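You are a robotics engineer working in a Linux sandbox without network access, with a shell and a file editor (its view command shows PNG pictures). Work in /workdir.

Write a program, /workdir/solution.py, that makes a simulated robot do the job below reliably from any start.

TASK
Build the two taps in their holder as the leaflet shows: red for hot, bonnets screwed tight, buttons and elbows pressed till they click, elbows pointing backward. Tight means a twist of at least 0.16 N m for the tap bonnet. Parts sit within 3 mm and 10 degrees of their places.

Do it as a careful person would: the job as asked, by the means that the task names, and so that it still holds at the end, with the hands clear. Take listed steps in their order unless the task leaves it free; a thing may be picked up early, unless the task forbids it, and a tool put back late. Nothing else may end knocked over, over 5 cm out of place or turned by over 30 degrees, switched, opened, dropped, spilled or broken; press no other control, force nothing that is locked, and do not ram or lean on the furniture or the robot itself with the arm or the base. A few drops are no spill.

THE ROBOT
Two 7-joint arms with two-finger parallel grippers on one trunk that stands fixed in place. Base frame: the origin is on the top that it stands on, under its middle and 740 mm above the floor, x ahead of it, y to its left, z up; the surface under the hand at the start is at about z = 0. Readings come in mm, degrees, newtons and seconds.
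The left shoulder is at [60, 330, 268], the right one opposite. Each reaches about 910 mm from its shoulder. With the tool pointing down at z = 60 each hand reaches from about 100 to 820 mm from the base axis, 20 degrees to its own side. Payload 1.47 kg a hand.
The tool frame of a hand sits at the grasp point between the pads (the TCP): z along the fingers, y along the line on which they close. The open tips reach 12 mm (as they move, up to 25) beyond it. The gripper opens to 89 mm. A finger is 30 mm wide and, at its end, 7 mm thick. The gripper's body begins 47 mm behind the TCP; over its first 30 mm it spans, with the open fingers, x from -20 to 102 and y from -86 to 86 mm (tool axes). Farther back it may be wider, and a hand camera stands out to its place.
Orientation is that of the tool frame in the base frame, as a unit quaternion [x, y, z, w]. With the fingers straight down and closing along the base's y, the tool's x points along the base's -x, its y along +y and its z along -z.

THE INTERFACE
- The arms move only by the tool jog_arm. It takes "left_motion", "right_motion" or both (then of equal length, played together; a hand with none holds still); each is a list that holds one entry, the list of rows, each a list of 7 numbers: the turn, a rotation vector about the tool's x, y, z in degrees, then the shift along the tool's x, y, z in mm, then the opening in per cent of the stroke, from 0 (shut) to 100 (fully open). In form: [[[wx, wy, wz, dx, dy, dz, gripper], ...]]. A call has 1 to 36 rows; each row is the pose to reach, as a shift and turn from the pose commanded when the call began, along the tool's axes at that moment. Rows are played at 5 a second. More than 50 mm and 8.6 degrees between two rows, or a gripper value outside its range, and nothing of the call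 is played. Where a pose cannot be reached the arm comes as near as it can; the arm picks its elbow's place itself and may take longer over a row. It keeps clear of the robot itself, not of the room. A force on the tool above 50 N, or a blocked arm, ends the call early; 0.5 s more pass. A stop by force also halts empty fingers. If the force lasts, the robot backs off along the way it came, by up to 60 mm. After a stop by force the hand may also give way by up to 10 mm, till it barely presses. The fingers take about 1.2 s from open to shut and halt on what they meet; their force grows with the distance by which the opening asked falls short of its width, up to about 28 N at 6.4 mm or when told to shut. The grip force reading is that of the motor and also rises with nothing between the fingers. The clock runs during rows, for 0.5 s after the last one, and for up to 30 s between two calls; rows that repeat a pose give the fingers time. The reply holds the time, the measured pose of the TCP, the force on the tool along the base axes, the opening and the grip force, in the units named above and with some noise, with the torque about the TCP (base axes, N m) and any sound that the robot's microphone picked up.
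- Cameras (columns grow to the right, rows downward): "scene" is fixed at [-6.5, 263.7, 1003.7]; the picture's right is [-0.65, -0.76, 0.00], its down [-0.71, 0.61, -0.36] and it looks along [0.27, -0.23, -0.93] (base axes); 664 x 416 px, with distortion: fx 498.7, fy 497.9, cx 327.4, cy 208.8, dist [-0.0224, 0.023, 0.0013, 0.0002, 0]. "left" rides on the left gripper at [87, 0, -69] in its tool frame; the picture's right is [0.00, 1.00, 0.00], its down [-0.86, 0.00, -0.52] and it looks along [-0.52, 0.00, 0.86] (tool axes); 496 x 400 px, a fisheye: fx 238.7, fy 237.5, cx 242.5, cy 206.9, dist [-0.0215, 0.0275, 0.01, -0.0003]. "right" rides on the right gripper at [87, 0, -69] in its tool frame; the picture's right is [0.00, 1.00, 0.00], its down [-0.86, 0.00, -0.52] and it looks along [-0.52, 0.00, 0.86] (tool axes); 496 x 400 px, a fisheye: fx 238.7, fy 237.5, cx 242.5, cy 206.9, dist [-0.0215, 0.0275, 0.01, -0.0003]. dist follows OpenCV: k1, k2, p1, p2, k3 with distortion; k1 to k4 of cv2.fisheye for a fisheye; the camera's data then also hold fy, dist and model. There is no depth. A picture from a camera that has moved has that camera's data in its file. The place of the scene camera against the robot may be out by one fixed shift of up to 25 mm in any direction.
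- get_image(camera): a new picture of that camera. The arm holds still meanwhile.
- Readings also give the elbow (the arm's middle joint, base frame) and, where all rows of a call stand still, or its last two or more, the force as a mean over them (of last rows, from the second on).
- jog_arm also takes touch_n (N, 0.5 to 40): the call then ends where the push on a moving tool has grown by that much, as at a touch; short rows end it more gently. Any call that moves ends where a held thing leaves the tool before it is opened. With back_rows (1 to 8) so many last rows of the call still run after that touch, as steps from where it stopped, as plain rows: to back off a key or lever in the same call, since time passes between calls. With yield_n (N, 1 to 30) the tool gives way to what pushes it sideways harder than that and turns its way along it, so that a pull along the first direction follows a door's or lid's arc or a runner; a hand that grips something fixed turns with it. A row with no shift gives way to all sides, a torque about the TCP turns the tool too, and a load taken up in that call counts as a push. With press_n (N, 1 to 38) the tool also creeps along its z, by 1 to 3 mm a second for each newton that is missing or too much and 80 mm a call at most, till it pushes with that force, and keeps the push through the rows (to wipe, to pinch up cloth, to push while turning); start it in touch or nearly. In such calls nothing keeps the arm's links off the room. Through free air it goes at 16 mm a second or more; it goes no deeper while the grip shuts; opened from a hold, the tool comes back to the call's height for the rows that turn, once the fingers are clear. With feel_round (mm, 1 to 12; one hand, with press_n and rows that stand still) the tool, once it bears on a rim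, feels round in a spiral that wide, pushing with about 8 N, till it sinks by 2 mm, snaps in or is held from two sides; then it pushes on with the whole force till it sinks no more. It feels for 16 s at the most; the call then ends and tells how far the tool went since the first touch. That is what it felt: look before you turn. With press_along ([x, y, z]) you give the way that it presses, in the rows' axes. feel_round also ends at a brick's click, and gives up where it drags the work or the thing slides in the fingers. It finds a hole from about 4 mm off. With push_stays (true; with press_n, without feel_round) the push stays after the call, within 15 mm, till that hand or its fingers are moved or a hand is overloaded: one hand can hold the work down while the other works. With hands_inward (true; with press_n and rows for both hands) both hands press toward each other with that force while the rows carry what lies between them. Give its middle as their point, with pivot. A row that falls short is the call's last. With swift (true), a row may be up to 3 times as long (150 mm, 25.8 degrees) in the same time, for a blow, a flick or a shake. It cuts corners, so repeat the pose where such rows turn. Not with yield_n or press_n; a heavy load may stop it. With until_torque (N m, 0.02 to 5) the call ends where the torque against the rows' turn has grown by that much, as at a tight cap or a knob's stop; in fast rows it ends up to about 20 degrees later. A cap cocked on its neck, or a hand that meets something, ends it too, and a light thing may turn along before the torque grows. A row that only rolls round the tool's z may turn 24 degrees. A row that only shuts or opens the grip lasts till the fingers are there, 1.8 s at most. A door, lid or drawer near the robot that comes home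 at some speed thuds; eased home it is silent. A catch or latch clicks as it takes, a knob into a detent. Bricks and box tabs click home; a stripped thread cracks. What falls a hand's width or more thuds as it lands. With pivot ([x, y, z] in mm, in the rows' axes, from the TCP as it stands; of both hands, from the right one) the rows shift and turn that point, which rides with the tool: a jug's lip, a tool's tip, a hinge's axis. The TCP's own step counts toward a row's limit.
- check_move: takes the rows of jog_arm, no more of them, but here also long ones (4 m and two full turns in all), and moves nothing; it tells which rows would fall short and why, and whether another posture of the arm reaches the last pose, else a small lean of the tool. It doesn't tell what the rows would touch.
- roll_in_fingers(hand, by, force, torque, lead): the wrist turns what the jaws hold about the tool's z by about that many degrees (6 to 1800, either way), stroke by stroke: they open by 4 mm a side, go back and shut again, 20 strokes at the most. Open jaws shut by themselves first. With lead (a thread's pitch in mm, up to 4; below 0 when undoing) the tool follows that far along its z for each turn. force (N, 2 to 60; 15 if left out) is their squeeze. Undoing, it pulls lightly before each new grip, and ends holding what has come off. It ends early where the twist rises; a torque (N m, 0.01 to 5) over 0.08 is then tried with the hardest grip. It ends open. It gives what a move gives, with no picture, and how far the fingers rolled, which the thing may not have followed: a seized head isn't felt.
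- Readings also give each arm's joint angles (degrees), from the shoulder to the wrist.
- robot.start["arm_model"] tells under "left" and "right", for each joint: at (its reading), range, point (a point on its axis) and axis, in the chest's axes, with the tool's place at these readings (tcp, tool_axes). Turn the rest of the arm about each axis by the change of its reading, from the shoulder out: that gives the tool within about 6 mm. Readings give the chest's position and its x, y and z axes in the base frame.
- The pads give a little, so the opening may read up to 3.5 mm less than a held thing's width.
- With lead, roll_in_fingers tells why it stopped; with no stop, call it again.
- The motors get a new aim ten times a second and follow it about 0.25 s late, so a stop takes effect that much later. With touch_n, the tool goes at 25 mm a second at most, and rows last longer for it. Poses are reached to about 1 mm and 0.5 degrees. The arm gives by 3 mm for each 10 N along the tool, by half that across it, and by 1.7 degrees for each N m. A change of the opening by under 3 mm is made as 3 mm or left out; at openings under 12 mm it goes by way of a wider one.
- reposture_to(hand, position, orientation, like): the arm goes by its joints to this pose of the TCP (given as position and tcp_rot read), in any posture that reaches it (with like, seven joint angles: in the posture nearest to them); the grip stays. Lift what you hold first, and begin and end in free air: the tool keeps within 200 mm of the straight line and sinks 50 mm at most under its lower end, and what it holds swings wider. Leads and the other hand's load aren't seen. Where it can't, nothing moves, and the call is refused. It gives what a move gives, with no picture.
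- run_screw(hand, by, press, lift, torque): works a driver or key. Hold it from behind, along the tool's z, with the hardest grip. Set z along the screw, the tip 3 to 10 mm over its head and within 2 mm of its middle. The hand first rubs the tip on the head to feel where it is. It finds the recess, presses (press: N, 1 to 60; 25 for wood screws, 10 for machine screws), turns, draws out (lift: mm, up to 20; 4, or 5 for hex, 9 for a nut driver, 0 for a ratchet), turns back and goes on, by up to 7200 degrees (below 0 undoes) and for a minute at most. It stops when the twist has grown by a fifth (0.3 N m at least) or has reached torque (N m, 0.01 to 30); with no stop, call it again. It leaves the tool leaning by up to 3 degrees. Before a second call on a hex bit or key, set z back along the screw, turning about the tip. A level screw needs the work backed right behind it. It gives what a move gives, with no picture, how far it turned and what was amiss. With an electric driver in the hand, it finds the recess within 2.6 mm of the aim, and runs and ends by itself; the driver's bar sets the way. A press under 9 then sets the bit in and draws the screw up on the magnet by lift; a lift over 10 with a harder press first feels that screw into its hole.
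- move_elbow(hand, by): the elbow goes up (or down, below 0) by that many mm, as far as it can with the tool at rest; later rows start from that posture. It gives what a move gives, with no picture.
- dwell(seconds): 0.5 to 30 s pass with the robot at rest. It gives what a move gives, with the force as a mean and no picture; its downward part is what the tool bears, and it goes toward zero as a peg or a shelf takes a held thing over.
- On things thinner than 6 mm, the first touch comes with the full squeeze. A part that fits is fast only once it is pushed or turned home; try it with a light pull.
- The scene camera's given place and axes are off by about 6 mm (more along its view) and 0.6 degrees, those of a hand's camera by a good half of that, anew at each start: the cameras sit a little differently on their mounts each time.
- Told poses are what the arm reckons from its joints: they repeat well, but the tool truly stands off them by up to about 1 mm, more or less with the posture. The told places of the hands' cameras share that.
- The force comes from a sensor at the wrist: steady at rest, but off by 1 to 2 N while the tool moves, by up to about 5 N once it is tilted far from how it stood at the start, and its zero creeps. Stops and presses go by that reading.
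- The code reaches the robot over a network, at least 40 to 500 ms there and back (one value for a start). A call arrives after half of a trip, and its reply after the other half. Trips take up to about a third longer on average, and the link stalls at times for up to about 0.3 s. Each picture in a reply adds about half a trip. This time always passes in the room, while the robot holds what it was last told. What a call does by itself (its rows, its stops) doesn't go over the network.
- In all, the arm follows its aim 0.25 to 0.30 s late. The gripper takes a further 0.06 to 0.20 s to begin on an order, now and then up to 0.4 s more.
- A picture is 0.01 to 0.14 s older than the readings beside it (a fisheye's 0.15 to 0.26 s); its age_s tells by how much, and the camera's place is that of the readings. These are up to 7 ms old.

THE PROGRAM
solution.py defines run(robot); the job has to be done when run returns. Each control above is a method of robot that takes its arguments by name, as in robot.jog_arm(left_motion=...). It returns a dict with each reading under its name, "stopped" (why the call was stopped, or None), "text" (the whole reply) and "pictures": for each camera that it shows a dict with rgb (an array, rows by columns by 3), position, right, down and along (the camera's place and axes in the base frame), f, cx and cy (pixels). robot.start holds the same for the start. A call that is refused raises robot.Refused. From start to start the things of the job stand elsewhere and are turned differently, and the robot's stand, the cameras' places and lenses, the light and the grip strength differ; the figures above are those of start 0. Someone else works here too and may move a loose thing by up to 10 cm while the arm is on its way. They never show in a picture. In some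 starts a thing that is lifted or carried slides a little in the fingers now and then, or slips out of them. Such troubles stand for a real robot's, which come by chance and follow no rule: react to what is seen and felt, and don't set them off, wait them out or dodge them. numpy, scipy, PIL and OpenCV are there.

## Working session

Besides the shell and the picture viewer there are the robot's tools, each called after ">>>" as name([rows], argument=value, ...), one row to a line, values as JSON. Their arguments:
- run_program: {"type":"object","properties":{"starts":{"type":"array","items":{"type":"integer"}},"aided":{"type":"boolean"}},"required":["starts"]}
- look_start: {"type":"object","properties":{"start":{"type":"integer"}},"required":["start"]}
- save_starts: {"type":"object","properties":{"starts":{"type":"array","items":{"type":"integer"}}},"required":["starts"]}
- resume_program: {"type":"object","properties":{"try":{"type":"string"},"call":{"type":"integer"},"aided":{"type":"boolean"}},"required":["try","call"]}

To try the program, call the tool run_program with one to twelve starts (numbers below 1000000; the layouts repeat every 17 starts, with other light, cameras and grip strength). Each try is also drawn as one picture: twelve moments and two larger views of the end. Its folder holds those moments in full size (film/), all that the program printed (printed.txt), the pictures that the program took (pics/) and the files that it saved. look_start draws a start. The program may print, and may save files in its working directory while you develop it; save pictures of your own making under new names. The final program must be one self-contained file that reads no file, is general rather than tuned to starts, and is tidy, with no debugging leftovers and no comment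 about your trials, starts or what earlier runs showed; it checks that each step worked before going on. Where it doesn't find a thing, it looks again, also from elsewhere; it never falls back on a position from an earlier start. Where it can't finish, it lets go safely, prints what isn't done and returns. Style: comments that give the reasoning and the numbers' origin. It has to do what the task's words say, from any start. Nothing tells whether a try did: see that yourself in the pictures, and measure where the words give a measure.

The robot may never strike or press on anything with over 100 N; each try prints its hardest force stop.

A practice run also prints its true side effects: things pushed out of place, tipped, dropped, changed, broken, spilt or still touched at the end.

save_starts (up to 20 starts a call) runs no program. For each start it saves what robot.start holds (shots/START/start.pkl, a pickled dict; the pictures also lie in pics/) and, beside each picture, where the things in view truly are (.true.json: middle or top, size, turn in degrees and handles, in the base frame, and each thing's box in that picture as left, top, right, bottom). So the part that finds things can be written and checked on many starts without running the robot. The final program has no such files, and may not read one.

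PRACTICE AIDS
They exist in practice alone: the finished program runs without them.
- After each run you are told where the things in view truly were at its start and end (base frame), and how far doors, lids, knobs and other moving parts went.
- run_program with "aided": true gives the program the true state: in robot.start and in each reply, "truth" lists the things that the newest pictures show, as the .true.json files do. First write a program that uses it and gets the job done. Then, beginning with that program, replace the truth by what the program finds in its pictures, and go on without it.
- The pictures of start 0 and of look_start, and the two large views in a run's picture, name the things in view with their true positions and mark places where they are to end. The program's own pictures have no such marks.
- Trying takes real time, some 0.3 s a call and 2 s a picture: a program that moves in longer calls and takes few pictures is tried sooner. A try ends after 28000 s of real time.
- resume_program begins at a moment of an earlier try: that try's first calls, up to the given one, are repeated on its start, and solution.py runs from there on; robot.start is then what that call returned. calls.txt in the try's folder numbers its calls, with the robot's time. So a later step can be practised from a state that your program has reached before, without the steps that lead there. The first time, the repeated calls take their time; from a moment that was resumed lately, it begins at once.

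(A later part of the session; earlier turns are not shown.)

>>> run_program(starts=[341,342,343,345,346,348,349,351,353,355], aided=true)

```text
start 341: the program ran to its end; ended at 3335 s after 1827 calls; force stops 0; side effects: none; picture: runs/044_start341/film.png
truly, at the start (base frame, mm): tap block middle [242.0, -196.0, 28.0], turned 63.0 degrees; valve seal middle [491.0, 382.0, 6.0], turned 63.0 degrees; red plunger middle [556.0, 248.0, 23.0], turned 177.0 degrees; spring middle [424.0, 110.0, 7.0], turned 156.0 degrees; brass washer middle [358.0, 284.0, 16.0], turned -90.0 degrees; valve seal middle [302.0, 411.0, 6.0], turned -68.0 degrees; blue plunger middle [439.0, 211.0, 29.0], turned -27.0 degrees; spring middle [404.0, 38.0, 7.0], turned -146.0 degrees; brass washer middle [358.0, 224.0, 16.0], turned -90.0 degrees; tap bonnet middle [220.0, -63.0, 12.0], turned -132.0 degrees; red push button middle [433.0, -64.0, 7.0], turned 37.0 degrees; red hose elbow middle [419.0, -207.0, 8.0], turned -111.0 degrees; tap bonnet middle [351.0, -253.0, 12.0], turned 124.0 degrees; blue push button middle [447.0, 379.0, 11.0], turned 120.0 degrees; blue hose elbow middle [211.0, -305.0, 8.0], turned 41.0 degrees; parts board middle [331.0, 284.0, 7.0], turned -90.0 degrees
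truly, at the end (base frame, mm): tap block middle [320.0, 30.0, 38.0], turned -90.0 degrees; tap bonnet middle [298.0, 72.0, 68.0], turned -135.0 degrees; red push button middle [298.0, 73.0, 95.0], turned 62.0 degrees; red hose elbow middle [356.0, 72.0, 64.0], turned -89.0 degrees; tap bonnet middle [297.0, -12.0, 68.0], turned 160.0 degrees; blue push button middle [298.0, -12.0, 95.0], turned 19.0 degrees; blue hose elbow middle [355.0, -12.0, 64.0], turned -89.0 degrees; filter housing middle [268.0, 492.0, 58.0], turned -90.0 degrees; filter housing middle [363.0, 492.0, 58.0], turned -90.0 degrees; white cartridge middle [258.0, 582.0, 35.0], turned -90.0 degrees; filter housing middle [458.0, 492.0, 58.0], turned -90.0 degrees; parts board middle [331.0, 284.0, 7.0], turned -90.0 degrees
The blue tap's spring: it is no longer where it was seen.
Both taps are built.

start 342: the program ran to its end; ended at 2792 s after 2012 calls; force stops 0; side effects: none; picture: runs/044_start342/film.png
truly, at the start (base frame, mm): tap block middle [176.0, -136.0, 28.0], turned 108.0 degrees; valve seal middle [202.0, 184.0, 6.0], turned -103.0 degrees; red plunger middle [89.0, 232.0, 23.0], turned -114.0 degrees; spring middle [321.0, 321.0, 13.0], turned 69.0 degrees; brass washer middle [375.0, 285.0, 16.0], turned -90.0 degrees; valve seal middle [416.0, 212.0, 12.0], turned -103.0 degrees; blue plunger middle [132.0, 92.0, 23.0], turned -48.0 degrees; spring middle [301.0, 395.0, 6.0], turned 6.0 degrees; brass washer middle [375.0, 225.0, 16.0], turned -90.0 degrees; tap bonnet middle [397.0, -197.0, 12.0], turned 127.0 degrees; red push button middle [510.0, 262.0, 7.0], turned -34.0 degrees; red hose elbow middle [316.0, -160.0, 8.0], turned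 163.0 degrees; tap bonnet middle [246.0, -324.0, 12.0], turned -154.0 degrees; blue push button middle [363.0, 418.0, 7.0], turned 170.0 degrees; blue hose elbow middle [413.0, -14.0, 8.0], turned 44.0 degrees; tap leaflet middle [614.0, -28.0, 133.0], turned -88.0 degrees
truly, at the end (base frame, mm): tap block middle [320.0, 30.0, 38.0], turned -90.0 degrees; brass washer middle [375.0, 285.0, 16.0], turned -90.0 degrees; blue plunger middle [298.0, -12.0, 73.0], turned -78.0 degrees; spring middle [297.0, 71.0, 76.0], turned 9.0 degrees; brass washer middle [375.0, 225.0, 16.0], turned -90.0 degrees; tap bonnet middle [397.0, -197.0, 12.0], turned 127.0 degrees; red push button middle [510.0, 262.0, 7.0], turned -34.0 degrees; red hose elbow middle [316.0, -160.0, 8.0], turned 163.0 degrees; tap bonnet middle [246.0, -324.0, 12.0], turned -154.0 degrees; blue push button middle [363.0, 418.0, 7.0], turned 170.0 degrees; blue hose elbow middle [413.0, -14.0, 8.0], turned 44.0 degrees; filter housing middle [268.0, 492.0, 58.0], turned -90.0 degrees; filter housing middle [363.0, 492.0, 58.0], turned -90.0 degrees; white cartridge middle [258.0, 582.0, 35.0], turned -90.0 degrees; green cartridge middle [333.0, 582.0, 35.0], turned -90.0 degrees; filter housing middle [458.0, 492.0, 58.0], turned -90.0 degrees
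The blue tap's seal: it is no longer where it was seen.
The blue tap's spring: it was not found.
The blue tap's spring: it is no longer where it was seen.
The blue tap's spring: it was not found.
The blue tap's spring: it was not found.
The blue tap's spring: it was not found.
The blue tap's spring: it was not found.
Stopped: the blue tap's spring could not be fitted. Not done: spring (blue), washer (red), washer (blue), bonnet (red), bonnet (blue), button (red), button (blue), elbow (red), elbow (blue)

start 343: the program ran to its end; ended at 2296 s after 1607 calls; force stops 0; side effects: none; picture: runs/044_start343/film.png
truly, at the start (base frame, mm): tap block middle [201.0, -121.0, 28.0], turned 179.0 degrees; valve seal middle [161.0, 311.0, 6.0], turned 104.0 degrees; red plunger middle [431.0, 327.0, 29.0], turned -31.0 degrees; spring middle [256.0, 279.0, 13.0], turned -71.0 degrees; brass washer middle [375.0, 285.0, 16.0], turned -90.0 degrees; valve seal middle [427.0, 47.0, 6.0], turned -100.0 degrees; blue plunger middle [145.0, 86.0, 23.0], turned 102.0 degrees; spring middle [354.0, -100.0, 7.0], turned -178.0 degrees; brass washer middle [375.0, 225.0, 16.0], turned -90.0 degrees; tap bonnet middle [363.0, -170.0, 12.0], turned 49.0 degrees; red push button middle [369.0, 178.0, 10.0], turned 44.0 degrees; red hose elbow middle [471.0, -276.0, 8.0], turned -119.0 degrees; tap bonnet middle [536.0, -218.0, 12.0], turned 5.0 degrees; blue push button middle [484.0, 301.0, 7.0], turned 72.0 degrees; blue hose elbow middle [401.0, -349.0, 8.0], turned -137.0 degrees; tap leaflet middle [603.0, 38.0, 133.0], turned -85.0 degrees
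truly, at the end (base frame, mm): tap block middle [320.0, 29.0, 38.0], turned -90.0 degrees; red plunger middle [298.0, 71.0, 73.0], turned -82.0 degrees; spring middle [256.0, 279.0, 13.0], turned -71.0 degrees; brass washer middle [375.0, 285.0, 16.0], turned -90.0 degrees; valve seal middle [298.0, -13.0, 44.0], turned -124.0 degrees; blue plunger middle [262.0, 2.0, 16.0], turned -30.0 degrees; spring middle [354.0, -100.0, 7.0], turned -178.0 degrees; brass washer middle [375.0, 225.0, 16.0], turned -90.0 degrees; tap bonnet middle [363.0, -170.0, 12.0], turned 49.0 degrees; red push button middle [369.0, 178.0, 10.0], turned 44.0 degrees; red hose elbow middle [471.0, -276.0, 8.0], turned -119.0 degrees; tap bonnet middle [536.0, -218.0, 12.0], turned 5.0 degrees; blue push button middle [484.0, 301.0, 7.0], turned 72.0 degrees; blue hose elbow middle [401.0, -349.0, 8.0], turned -137.0 degrees; filter housing middle [268.0, 492.0, 58.0], turned -90.0 degrees; filter housing middle [363.0, 492.0, 58.0], turned -90.0 degrees
The block: it is not on its seat.
The block: the block does not go in.
The red tap's seal: the fingers did not get to the seal.
The red tap's seal: it is no longer where it was seen.
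The blue tap's plunger: it was not found.
The blue tap's plunger: it was not found.
The blue tap's plunger: it was not found.
The blue tap's plunger: it was not found.
The blue tap's plunger: it was not found.
Stopped: the blue tap's plunger could not be fitted. Not done: plunger (blue), spring (red), spring (blue), washer (red), washer (blue), bonnet (red), bonnet (blue), button (red), button (blue), elbow (red), elbow (blue)

start 345: the program ran to its end; ended at 1212 s after 1011 calls; force stops 0; side effects: none; picture: runs/044_start345/film.png
truly, at the start (base frame, mm): tap block middle [402.0, -325.0, 28.0], turned 75.0 degrees; valve seal middle [426.0, 136.0, 6.0], turned -66.0 degrees; red plunger middle [212.0, 79.0, 23.0], turned 58.0 degrees; spring middle [441.0, 219.0, 13.0], turned -130.0 degrees; brass washer middle [375.0, 285.0, 16.0], turned -90.0 degrees; valve seal middle [215.0, 2.0, 6.0], turned 161.0 degrees; blue plunger middle [486.0, 406.0, 23.0], turned 3.0 degrees; spring middle [403.0, 422.0, 7.0], turned -3.0 degrees; brass washer middle [375.0, 225.0, 16.0], turned -90.0 degrees; tap bonnet middle [150.0, 37.0, 12.0], turned -44.0 degrees; red push button middle [288.0, 173.0, 7.0], turned -68.0 degrees; red hose elbow middle [119.0, -163.0, 8.0], turned 84.0 degrees; tap bonnet middle [289.0, -191.0, 12.0], turned 138.0 degrees; blue push button middle [164.0, 277.0, 7.0], turned 107.0 degrees; blue hose elbow middle [404.0, -30.0, 8.0], turned 149.0 degrees; tap leaflet middle [580.0, 29.0, 133.0], turned -92.0 degrees
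truly, at the end (base frame, mm): tap block middle [510.0, -190.0, 27.0], turned -171.0 degrees; valve seal middle [426.0, 136.0, 6.0], turned -66.0 degrees; red plunger middle [212.0, 79.0, 23.0], turned 58.0 degrees; spring middle [441.0, 219.0, 13.0], turned -130.0 degrees; brass washer middle [375.0, 285.0, 16.0], turned -90.0 degrees; valve seal middle [215.0, 2.0, 6.0], turned 161.0 degrees; blue plunger middle [486.0, 406.0, 23.0], turned 3.0 degrees; spring middle [403.0, 422.0, 7.0], turned -3.0 degrees; brass washer middle [375.0, 225.0, 16.0], turned -90.0 degrees; tap bonnet middle [150.0, 37.0, 12.0], turned -44.0 degrees; red push button middle [288.0, 173.0, 7.0], turned -68.0 degrees; red hose elbow middle [119.0, -163.0, 8.0], turned 84.0 degrees; tap bonnet middle [289.0, -191.0, 12.0], turned 138.0 degrees; blue push button middle [164.0, 277.0, 7.0], turned 107.0 degrees; blue hose elbow middle [404.0, -30.0, 8.0], turned 149.0 degrees; filter housing middle [268.0, 492.0, 58.0], turned -90.0 degrees
The block: it was not found.
The block: it was not found.
The block: it was not found.
The block: it was not found.
The block: it was not found.
Stopped: the block could not be fitted. Not done: block (white), seal (red), seal (blue), plunger (red), plunger (blue), spring (red), spring (blue), washer (red), washer (blue), bonnet (red), bonnet (blue), button (red), button (blue), elbow (red), elbow (blue)

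start 346: the program ran to its end; ended at 1336 s after 1007 calls; force stops 0; side effects: none; picture: runs/044_start346/film.png
truly, at the start (base frame, mm): tap block middle [240.0, -308.0, 28.0], turned -150.0 degrees; valve seal middle [128.0, 168.0, 6.0], turned 108.0 degrees; red plunger middle [492.0, 304.0, 23.0], turned -44.0 degrees; spring middle [122.0, 134.0, 7.0], turned 103.0 degrees; brass washer middle [396.0, 176.0, 16.0], turned -89.0 degrees; valve seal middle [460.0, -113.0, 6.0], turned 103.0 degrees; blue plunger middle [242.0, 50.0, 23.0], turned -103.0 degrees; spring middle [109.0, 88.0, 7.0], turned 108.0 degrees; brass washer middle [397.0, 116.0, 16.0], turned -89.0 degrees; tap bonnet middle [289.0, -484.0, 12.0], turned -31.0 degrees; red push button middle [356.0, 87.0, 13.0], turned -12.0 degrees; red hose elbow middle [462.0, -226.0, 8.0], turned -92.0 degrees; tap bonnet middle [186.0, -67.0, 12.0], turned 74.0 degrees; blue push button middle [447.0, -22.0, 7.0], turned 90.0 degrees; blue hose elbow middle [362.0, -181.0, 8.0], turned -69.0 degrees; tap leaflet middle [620.0, -128.0, 133.0], turned -89.0 degrees
truly, at the end (base frame, mm): tap block middle [308.0, -70.0, 55.0], turned -90.0 degrees; valve seal middle [128.0, 168.0, 6.0], turned 108.0 degrees; red plunger middle [492.0, 304.0, 23.0], turned -44.0 degrees; spring middle [122.0, 134.0, 7.0], turned 103.0 degrees; brass washer middle [396.0, 176.0, 16.0], turned -89.0 degrees; valve seal middle [460.0, -113.0, 6.0], turned 103.0 degrees; blue plunger middle [242.0, 50.0, 23.0], turned -103.0 degrees; spring middle [109.0, 88.0, 7.0], turned 108.0 degrees; brass washer middle [397.0, 116.0, 16.0], turned -89.0 degrees; tap bonnet middle [289.0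, -484.0, 12.0], turned -31.0 degrees; red push button middle [356.0, 87.0, 13.0], turned -12.0 degrees; red hose elbow middle [462.0, -226.0, 8.0], turned -92.0 degrees; tap bonnet middle [186.0, -67.0, 12.0], turned 74.0 degrees; blue push button middle [447.0, -22.0, 7.0], turned 90.0 degrees; blue hose elbow middle [362.0, -181.0, 8.0], turned -69.0 degrees; white cartridge middle [258.0, 482.0, 35.0], turned -90.0 degrees
The block: it is not on its seat.
The block: it was not found.
The block: it was not found.
The block: it was not found.
The block: it was not found.
The block: it was not found.
Stopped: the block could not be fitted. Not done: block (white), seal (red), seal (blue), plunger (red), plunger (blue), spring (red), spring (blue), washer (red), washer (blue), bonnet (red), bonnet (blue), button (red), button (blue), elbow (red), elbow (blue)

start 348: the program ran to its end; ended at 2766 s after 1886 calls; force stops 0; side effects: filter housing0 tipped; filter housing0 was pushed out of place; picture: runs/044_start348/film.png
truly, at the start (base frame, mm): tap block middle [342.0, -110.0, 28.0], turned -165.0 degrees; valve seal middle [430.0, 26.0, 6.0], turned -160.0 degrees; red plunger middle [405.0, 428.0, 23.0], turned -152.0 degrees; spring middle [317.0, 207.0, 13.0], turned 58.0 degrees; brass washer middle [366.0, 278.0, 16.0], turned -92.0 degrees; valve seal middle [437.0, 291.0, 12.0], turned -66.0 degrees; blue plunger middle [197.0, 160.0, 23.0], turned 70.0 degrees; spring middle [337.0, 340.0, 13.0], turned -135.0 degrees; brass washer middle [365.0, 218.0, 16.0], turned -92.0 degrees; tap bonnet middle [249.0, -256.0, 12.0], turned 121.0 degrees; red push button middle [467.0, 95.0, 7.0], turned -20.0 degrees; red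 hose elbow middle [506.0, -258.0, 8.0], turned 70.0 degrees; tap bonnet middle [428.0, -238.0, 12.0], turned -103.0 degrees; blue push button middle [295.0, 388.0, 7.0], turned -90.0 degrees; blue hose elbow middle [338.0, -267.0, 8.0], turned -79.0 degrees; tap leaflet middle [613.0, 27.0, 133.0], turned -87.0 degrees
truly, at the end (base frame, mm): tap block middle [320.0, 30.0, 38.0], turned -90.0 degrees; tap bonnet middle [298.0, 72.0, 68.0], turned 151.0 degrees; red push button middle [299.0, 72.0, 95.0], turned -36.0 degrees; tap bonnet middle [298.0, -12.0, 68.0], turned -75.0 degrees; blue hose elbow middle [356.0, -13.0, 64.0], turned -91.0 degrees; filter housing middle [363.0, 492.0, 58.0], turned -90.0 degrees; white cartridge middle [258.0, 583.0, 35.0], turned -91.0 degrees; green cartridge middle [333.0, 582.0, 35.0], turned -90.0 degrees; filter housing middle [225.0, 537.0, 28.0], turned -139.0 degrees; filter housing middle [458.0, 492.0, 58.0], turned -90.0 degrees; black cartridge middle [408.0, 582.0, 35.0], turned -90.0 degrees; check valve middle [433.0, 700.0, 9.0], turned -90.0 degrees; filter base middle [308.0, 810.0, 29.0], turned -90.0 degrees; parts board middle [339.0, 279.0, 7.0], turned -92.0 degrees; top disc middle [433.0, 809.0, 8.0], turned -90.0 degrees
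The blue tap's washer: the fingers shut to 6.8 mm, which is not the washer.
Both taps are built.

start 349: the program ran to its end; ended at 3472 s after 1991 calls; force stops 0; side effects: none; picture: runs/044_start349/film.png
truly, at the start (base frame, mm): tap block middle [193.0, -71.0, 28.0], turned -7.0 degrees; valve seal middle [421.0, 101.0, 6.0], turned 75.0 degrees; red plunger middle [210.0, 273.0, 23.0], turned 88.0 degrees; spring middle [73.0, 189.0, 7.0], turned 158.0 degrees; brass washer middle [375.0, 385.0, 16.0], turned -90.0 degrees; valve seal middle [399.0, 471.0, 12.0], turned -118.0 degrees; blue plunger middle [239.0, 192.0, 23.0], turned 96.0 degrees; spring middle [435.0, 145.0, 7.0], turned -98.0 degrees; brass washer middle [375.0, 325.0, 16.0], turned -90.0 degrees; tap bonnet middle [362.0, -99.0, 12.0], turned -15.0 degrees; red push button middle [442.0, 220.0, 7.0], turned -177.0 degrees; red hose elbow middle [385.0, -10.0, 8.0], turned -75.0 degrees; tap bonnet middle [213.0, -203.0, 12.0], turned 74.0 degrees; blue push button middle [487.0, 467.0, 7.0], turned 124.0 degrees; blue hose elbow middle [225.0, 87.0, 8.0], turned 31.0 degrees; tap leaflet middle [595.0, 98.0, 133.0], turned -88.0 degrees
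truly, at the end (base frame, mm): tap block middle [320.0, 131.0, 38.0], turned -90.0 degrees; tap bonnet middle [298.0, 173.0, 68.0], turned 6.0 degrees; red push button middle [298.0, 172.0, 95.0], turned 174.0 degrees; red hose elbow middle [356.0, 173.0, 64.0], turned -88.0 degrees; tap bonnet middle [298.0, 89.0, 68.0], turned -89.0 degrees; blue push button middle [298.0, 88.0, 95.0], turned 62.0 degrees; blue hose elbow middle [356.0, 89.0, 64.0], turned -88.0 degrees; filter housing middle [268.0, 592.0, 58.0], turned -90.0 degrees; filter housing middle [363.0, 592.0, 58.0], turned -90.0 degrees; filter housing middle [458.0, 592.0, 58.0], turned -90.0 degrees; white cartridge middle [258.0, 682.0, 35.0], turned -90.0 degrees; green cartridge middle [333.0, 682.0, 35.0], turned -90.0 degrees; parts board middle [348.0, 385.0, 7.0], turned -90.0 degrees
The blue tap's bonnet: the bonnet does not go in.
The blue tap's bonnet: the bonnet does not go in.
Both taps are built.

start 351: the program ran to its end; ended at 3070 s after 1765 calls; force stops 0; side effects: none; picture: runs/044_start351/film.png
truly, at the start (base frame, mm): tap block middle [288.0, -307.0, 28.0], turned 96.0 degrees; valve seal middle [265.0, 163.0, 6.0], turned 71.0 degrees; red plunger middle [560.0, 348.0, 23.0], turned -152.0 degrees; spring middle [408.0, 84.0, 7.0], turned 102.0 degrees; brass washer middle [325.0, 301.0, 16.0], turned -96.0 degrees; valve seal middle [251.0, 342.0, 12.0], turned -9.0 degrees; blue plunger middle [545.0, 271.0, 23.0], turned 48.0 degrees; spring middle [380.0, 315.0, 13.0], turned -94.0 degrees; brass washer middle [319.0, 241.0, 16.0], turned -96.0 degrees; tap bonnet middle [183.0, 60.0, 12.0], turned 157.0 degrees; red push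 button middle [188.0, 362.0, 11.0], turned 123.0 degrees; red hose elbow middle [302.0, -126.0, 8.0], turned 127.0 degrees; tap bonnet middle [430.0, -48.0, 12.0], turned -11.0 degrees; blue push button middle [227.0, 247.0, 13.0], turned -64.0 degrees; blue hose elbow middle [168.0, -92.0, 8.0], turned -123.0 degrees; tap leaflet middle [587.0, 26.0, 133.0], turned -93.0 degrees
truly, at the end (base frame, mm): tap block middle [320.0, 30.0, 38.0], turned -90.0 degrees; red plunger middle [297.0, 73.0, 73.0], turned 165.0 degrees; tap bonnet middle [297.0, -12.0, 68.0], turned -177.0 degrees; red push button middle [297.0, 73.0, 95.0], turned -156.0 degrees; red hose elbow middle [355.0, 72.0, 64.0], turned -91.0 degrees; tap bonnet middle [297.0, 72.0, 68.0], turned 6.0 degrees; blue push button middle [298.0, -12.0, 95.0], turned -79.0 degrees; blue hose elbow middle [355.0, -12.0, 64.0], turned -91.0 degrees; filter housing middle [268.0, 492.0, 58.0], turned -90.0 degrees; filter housing middle [363.0, 492.0, 58.0], turned -90.0 degrees; white cartridge middle [258.0, 582.0, 35.0], turned -90.0 degrees; green cartridge middle [333.0, 582.0, 35.0], turned -90.0 degrees; filter housing middle [458.0, 492.0, 58.0], turned -90.0 degrees; black cartridge middle [408.0, 582.0, 35.0], turned -90.0 degrees; flow knob middle [433.0, 647.0, 8.0], turned -90.0 degrees; check valve middle [433.0, 700.0, 9.0], turned -90.0 degrees
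Both taps are built.

start 353: the program ran to its end; ended at 1243 s after 988 calls; force stops 0; side effects: none; picture: runs/044_start353/film.png
truly, at the start (base frame, mm): tap block middle [118.0, -194.0, 28.0], turned 20.0 degrees; valve seal middle [172.0, -27.0, 6.0], turned 17.0 degrees; red plunger middle [94.0, 225.0, 23.0], turned -4.0 degrees; spring middle [303.0, 134.0, 13.0], turned -153.0 degrees; brass washer middle [375.0, 185.0, 16.0], turned -90.0 degrees; valve seal middle [497.0, 159.0, 6.0], turned 80.0 degrees; blue plunger middle [423.0, -59.0, 23.0], turned 129.0 degrees; spring middle [149.0, 25.0, 7.0], turned -122.0 degrees; brass washer middle [375.0, 125.0, 16.0], turned -90.0 degrees; tap bonnet middle [413.0, -181.0, 12.0], turned 78.0 degrees; red push button middle [199.0, 205.0, 7.0], turned 101.0 degrees; red hose elbow middle [531.0, -435.0, 8.0], turned 93.0 degrees; tap bonnet middle [218.0, -434.0, 12.0], turned 43.0 degrees; blue push button middle [365.0, 63.0, 7.0], turned 119.0 degrees; blue hose elbow middle [448.0, -301.0, 8.0], turned 179.0 degrees; tap leaflet middle [621.0, -80.0, 133.0], turned -89.0 degrees
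truly, at the end (base frame, mm): tap block middle [185.0, -229.0, 37.0], turned 14.0 degrees; valve seal middle [172.0, -27.0, 6.0], turned 17.0 degrees; red plunger middle [94.0, 225.0, 23.0], turned -4.0 degrees; brass washer middle [375.0, 185.0, 16.0], turned -90.0 degrees; valve seal middle [497.0, 159.0, 6.0], turned 80.0 degrees; blue plunger middle [423.0, -59.0, 23.0], turned 129.0 degrees; spring middle [149.0, 25.0, 7.0], turned -122.0 degrees; brass washer middle [375.0, 125.0, 16.0], turned -90.0 degrees; tap bonnet middle [413.0, -181.0, 12.0], turned 78.0 degrees; red push button middle [199.0, 205.0, 7.0], turned 101.0 degrees; red hose elbow middle [531.0, -435.0, 8.0], turned 93.0 degrees; tap bonnet middle [218.0, -434.0, 12.0], turned 43.0 degrees; blue push button middle [365.0, 63.0, 7.0], turned 119.0 degrees; blue hose elbow middle [448.0, -301.0, 8.0], turned 179.0 degrees; white cartridge middle [258.0, 482.0, 35.0], turned -90.0 degrees; filter housing middle [268.0, 392.0, 58.0], turned -90.0 degrees
The block: it was not found.
The block: it was not found.
The block: it was not found.
The block: it was not found.
The block: it was not found.
Stopped: the block could not be fitted. Not done: block (white), seal (red), seal (blue), plunger (red), plunger (blue), spring (red), spring (blue), washer (red), washer (blue), bonnet (red), bonnet (blue), button (red), button (blue), elbow (red), elbow (blue)

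start 355: the program ran to its end; ended at 3200 s after 2041 calls; force stops 0; side effects: none; picture: runs/044_start355/film.png
truly, at the start (base frame, mm): tap block middle [144.0, -625.0, 28.0], turned -62.0 degrees; valve seal middle [165.0, -31.0, 6.0], turned 137.0 degrees; red plunger middle [347.0, 132.0, 23.0], turned -46.0 degrees; spring middle [561.0, 75.0, 7.0], turned -45.0 degrees; brass washer middle [375.0, -15.0, 16.0], turned -90.0 degrees; valve seal middle [79.0, -17.0, 6.0], turned 179.0 degrees; blue plunger middle [424.0, -246.0, 23.0], turned -86.0 degrees; spring middle [489.0, 120.0, 7.0], turned -66.0 degrees; brass washer middle [375.0, -75.0, 16.0], turned -90.0 degrees; tap bonnet middle [461.0, -580.0, 12.0], turned -13.0 degrees; red push button middle [544.0, 32.0, 7.0], turned 155.0 degrees; red hose elbow middle [177.0, -425.0, 8.0], turned -176.0 degrees; tap bonnet middle [454.0, -424.0, 12.0], turned 70.0 degrees; blue push button middle [166.0, 20.0, 7.0], turned 99.0 degrees; blue hose elbow middle [409.0, -311.0, 8.0], turned -130.0 degrees; parts board middle [348.0, -15.0, 7.0], turned -90.0 degrees
truly, at the end (base frame, mm): tap block middle [320.0, -270.0, 38.0], turned -90.0 degrees; tap bonnet middle [298.0, -312.0, 68.0], turned 165.0 degrees; red push button middle [299.0, -228.0, 95.0], turned -135.0 degrees; red hose elbow middle [356.0, -229.0, 64.0], turned -91.0 degrees; tap bonnet middle [298.0, -228.0, 68.0], turned 102.0 degrees; blue push button middle [297.0, -313.0, 95.0], turned 99.0 degrees; blue hose elbow middle [356.0, -312.0, 64.0], turned -90.0 degrees; filter base middle [308.0, 510.0, 29.0], turned -90.0 degrees; green cartridge middle [333.0, 282.0, 35.0], turned -90.0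 degrees; flow knob middle [433.0, 347.0, 8.0], turned -90.0 degrees; black cartridge middle [408.0, 282.0, 35.0], turned -90.0 degrees; filter leaflet middle [632.0, 510.0, 133.0], turned -90.0 degrees; filter housing middle [268.0, 192.0, 58.0], turned -90.0 degrees; filter housing middle [363.0, 192.0, 58.0], turned -90.0 degrees
The blue tap's bonnet: the bonnet does not go in.
The blue tap's bonnet: the bonnet does not go in.
Both taps are built.
```

```bash
cd /workdir; ls; ls runs | tail -15; wc -l src/*.py; tail -60 runs/044_start348/log.txt | cut -c1-220
```

```text
__pycache__
ba.py
body.py
build.sh
cam0.py
chart.py
chk.py
d.py
dev.py
diag.py
drops.py
e.py
e1.py
e2.py
e3.py
e4.py
ed.py
ex.py
far.py
fit0.py
geo.py
kin0.py
lib0.py
mc.py
mc2.py
mount2.pkl
mp.py
nearfoot.py
old.py
ortho.py
pics
rawshots.py
routes.py
rt.py
rt2.py
runs
shots
sol_dev.py
solution.py
solution_039.py
springs.py
src
src_bak1
src_bak2
src_bak3
src_bak4
src_bak5
src_bak6
src_bak7
src_bak8
src_nudge
stage.py
start0
survey_dev.py
t1.py
t2.py
t3.py
t318.py
t331.py
t336.py
t4.py
t5.py
t6.py
t7.py
t8.py
tab.py
tap.py
v
vw.py
043_start318
043_start331
043_start333
043_start337
043_start339
044_start341
044_start342
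044_start343
044_start345
044_start346
044_start348
044_start349
044_start351
044_start353
044_start355
    70 src/10_base.py
   196 src/20_camera.py
   103 src/25_hand.py
   404 src/30_arm.py
   108 src/40_parts.py
    68 src/50_holder.py
    86 src/55_clutter.py
   388 src/60_finding.py
   261 src/65_grasp.py
   150 src/70_survey.py
   155 src/75_handling.py
   259 src/80_job.py
  2248 total
1321  inspect left button [466.8  94.7   7. ] score 0.87 moved [-0.2 -0.8 -0.3] true-est [0.4 1.1 0.3] tilt 0/0
1329  picked left lean 0 w 4.7 width 23.5 grip at [ 0.2  0.  21.5]
1337  in hand False w 23.5 lean 0 true-est [-0.9  0.  -0. ] tilt 0/0
1339  let go at [-0.  41.9 88.7] F [-0.5  0.2  1. ] w 23.5
1356  look button block [-0.4  0.4 10. ] [-0.2 -0.1  0.4] part [ 0.  41.6 88.7] rot [-2.6 -0.2  0.9] score 0.86 true-est [ 0.6  1.  -0.2] tilt 0/3 stem 
1363    * jog_arm  snap [-2.0, 1.8, 9.7]
1364  press [True] [-0.4  0.5  0.6]
1375  look button block [-0.2  0.1  9.8] [-0.1 -0.1  0.5] part [ 0.2 42.1 87.6] rot [-1.   0.1  0.3] score 0.82 true-est [ 0.4  0.7 -0.2] tilt 0/1 stem 
1375 ==== 12 button blue t2093 cpu172
1390  inspect left button [294.3 387.7   7. ] score 0.91 moved [ 0.5 -0.1 -0.2] true-est [0.2 0.4 0.2] tilt 0/0
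1399  picked left lean 40 w 3.5 width 24.1 grip at [-12.9   0.   23.1]
1407 DROP ('button', 'blue') [361.   96.3 113.5]
1410 TROUBLE in travel dropped
1411  let go at [ 44.8  24.6 108.3] F [-0.6  0.   0.5] w 0.0
1434  search [342.3  53.6 108.9] [('elbow', array([ 332., -258.,   10.])), ('elbow', array([ 503., -263.,   10.])), ('button', array([333., 105.,  17.]))]
1449  inspect left button [333.3 105.4  17. ] score 0.95 moved [0.5 0.1 0.5] true-est [ 0.2  1.5 -0.5] tilt 180/180
1459  picked left lean -30 w 3.0 width 23.5 grip at [ 1.1  0.  27.2]
1475  let go at [-110.6 -200.6   13.7] F [-0.5 -0.2  0.3] w 23.5
1478  put down [ 186.9 -171.8   13.9]
1497  inspect right button [ 180.  -170.5   13.9] score 0.97 moved [ 3.4 -4.6 -2.2] true-est [0.6 0.1 0.3] tilt 90/90
1507  picked right lean 50 w 4.1 width 24.1 grip at [-7.3  0.  21.6]
1522  in hand False w 24.1 lean -40 true-est [ 0.9 -0.1 -1.2] tilt 0/0
1524  let go at [  0.5 -41.5  89.5] F [0.7 0.4 1.8] w 24.1
1541  look button block [-0.1  0.1  9.9] [-0.   0.   0.5] part [  0.3 -41.8  88.7] rot [ 0.1  0.5 -1.2] score 0.91 true-est [-0.1 -0.1  0.5] tilt 0/0 stem 
1550    * jog_arm  snap [0.0, -0.4, 9.5]
1551  press [True] [ 0.3  0.3 -0.1]
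1562  look button block [-0.1 -0.2 10. ] [-0.1 -0.1  0.4] part [  0.4 -41.3  87.9] rot [ 1.6 -1.5  0.7] score 0.89 true-est [0.  0.6 0.3] tilt 0/2 stem 
1562 ==== 13 elbow red t2345 cpu196
1581  inspect left elbow [ 502.8 -263.    10.1] score 0.76 moved [-0.2 -1.   0. ] true-est [ 1.1  1.5 -0.8] tilt 90/90
1598  inspect right elbow [ 502.6 -264.    10.1] score 0.76 moved [ 0.7  0.8 -0.9] true-est [0.4 0.7 0.1] tilt 90/90
1607  picked right lean 50 w 4.0 width 20.4 grip at [-10.9   0.   19.7]
1620  in hand False w 20.4 lean -40 true-est [ 1.2  0.  -0.7] tilt 0/0
1622  let go at [49.3 42.5 51.8] F [0.6 0.  2. ] w 20.4
1639  look elbow block [-0.1 -0.3 10.2] [-0.2 -0.   0.4] part [49.4 41.6 53.2] rot [-1.2 -0.4 70.6] score 0.54 true-est [ 0.5  0.7 -1.4] tilt 0/1 stem 
1650  turned elbow -71
1665  look elbow block [-0.1 -0.2 10.1] [-0.1  0.2  0.6] part [49.2 42.5 52.1] rot [-0.5 -2.3  2.6] score 0.56 true-est [ 0.6  0.1 -0.6] tilt 0/2 stem 
1669    * jog_arm stopped in row 12 (right hand): the force on the tool changed by as mu  [0.0, -0.1, 1.5]
1681    * jog_arm  snap [-1.4, -2.2, 23.2]
1682  press [True] [0.1 0.3 0.3]
1697  look elbow block [-0.5 -0.4 10.2] [-0.1  0.1  0.2] part [49.6 41.7 51.2] rot [-0.1 -2.2  1.9] score 0.53 true-est [ 0.3  0.1 -0.8] tilt 0/2 stem 
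1697 ==== 14 elbow blue t2507 cpu203
1716  inspect left elbow [ 331.8 -258.4   10.1] score 0.73 moved [ 4.6 -4.6 -0.5] true-est [ 1.1  1.1 -0.3] tilt 90/90
1733  inspect right elbow [ 336.4 -263.     9.5] score 0.70 moved [ 0.9  0.5 -0.2] true-est [ 0.3  0.6 -0.1] tilt 90/90
1741  picked right lean -30 w 3.6 width 20.4 grip at [ 9.   0.  22.2]
1746 DROP ('elbow', 'blue') [ 337.1 -122.8   71.9]
1749 TROUBLE in travel dropped
1750  let go at [  25.4 -105.7   57. ] F [0.6 0.  0.6] w 0.0
1772  search [323.2 -75.8  56.8] [('elbow', array([ 305., -125.,   10.]))]
1787  inspect right elbow [ 305.1 -125.3   10.1] score 0.71 moved [ 0.5 -0.  -0.5] true-est [0.  0.1 0.6] tilt 90/90
1796  picked right lean 50 w 4.0 width 20.4 grip at [-10.9   0.   19.5]
1807  in hand False w 20.4 lean -40 true-est [-0.2  0.7 -0.3] tilt 1/0
1809  let go at [ 49.8 -42.1  51.8] F [ 0.5 -0.1  0.8] w 20.4
1827  look elbow block [-0.3  0.3 10.1] [ 0.   0.1 -0.3] part [ 49.7 -42.8  52.3] rot [ 0.9  0.4 88.2] score 0.55 true-est [ 0.1  0.9 -0.6] tilt 0/1 stem 
1839  turned elbow -88
1853  look elbow block [-0.1  0.2 10.1] [ 0.1  0.1 -0.2] part [ 49.4 -42.1  52.3] rot [-0.4 -1.4  0.1] score 0.52 true-est [ 0.2 -0.  -0.8] tilt 0/1 stem 
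1858    * jog_arm stopped in row 12 (right hand): the force on the tool changed by as mu  [0.4, 0.1, 1.5]
1868    * jog_arm  snap [-1.5, -3.1, 22.8]
1869  press [True] [0.4 0.1 0.6]
1883  look elbow block [-0.6  0.2 10.1] [-0.   0.1 -0.2] part [ 49.6 -43.   51.2] rot [-0.4 -1.9 -1.4] score 0.58 true-est [ 1.1  0.2 -0.7] tilt 0/2 stem 
1886 END t2766 cpu234
```

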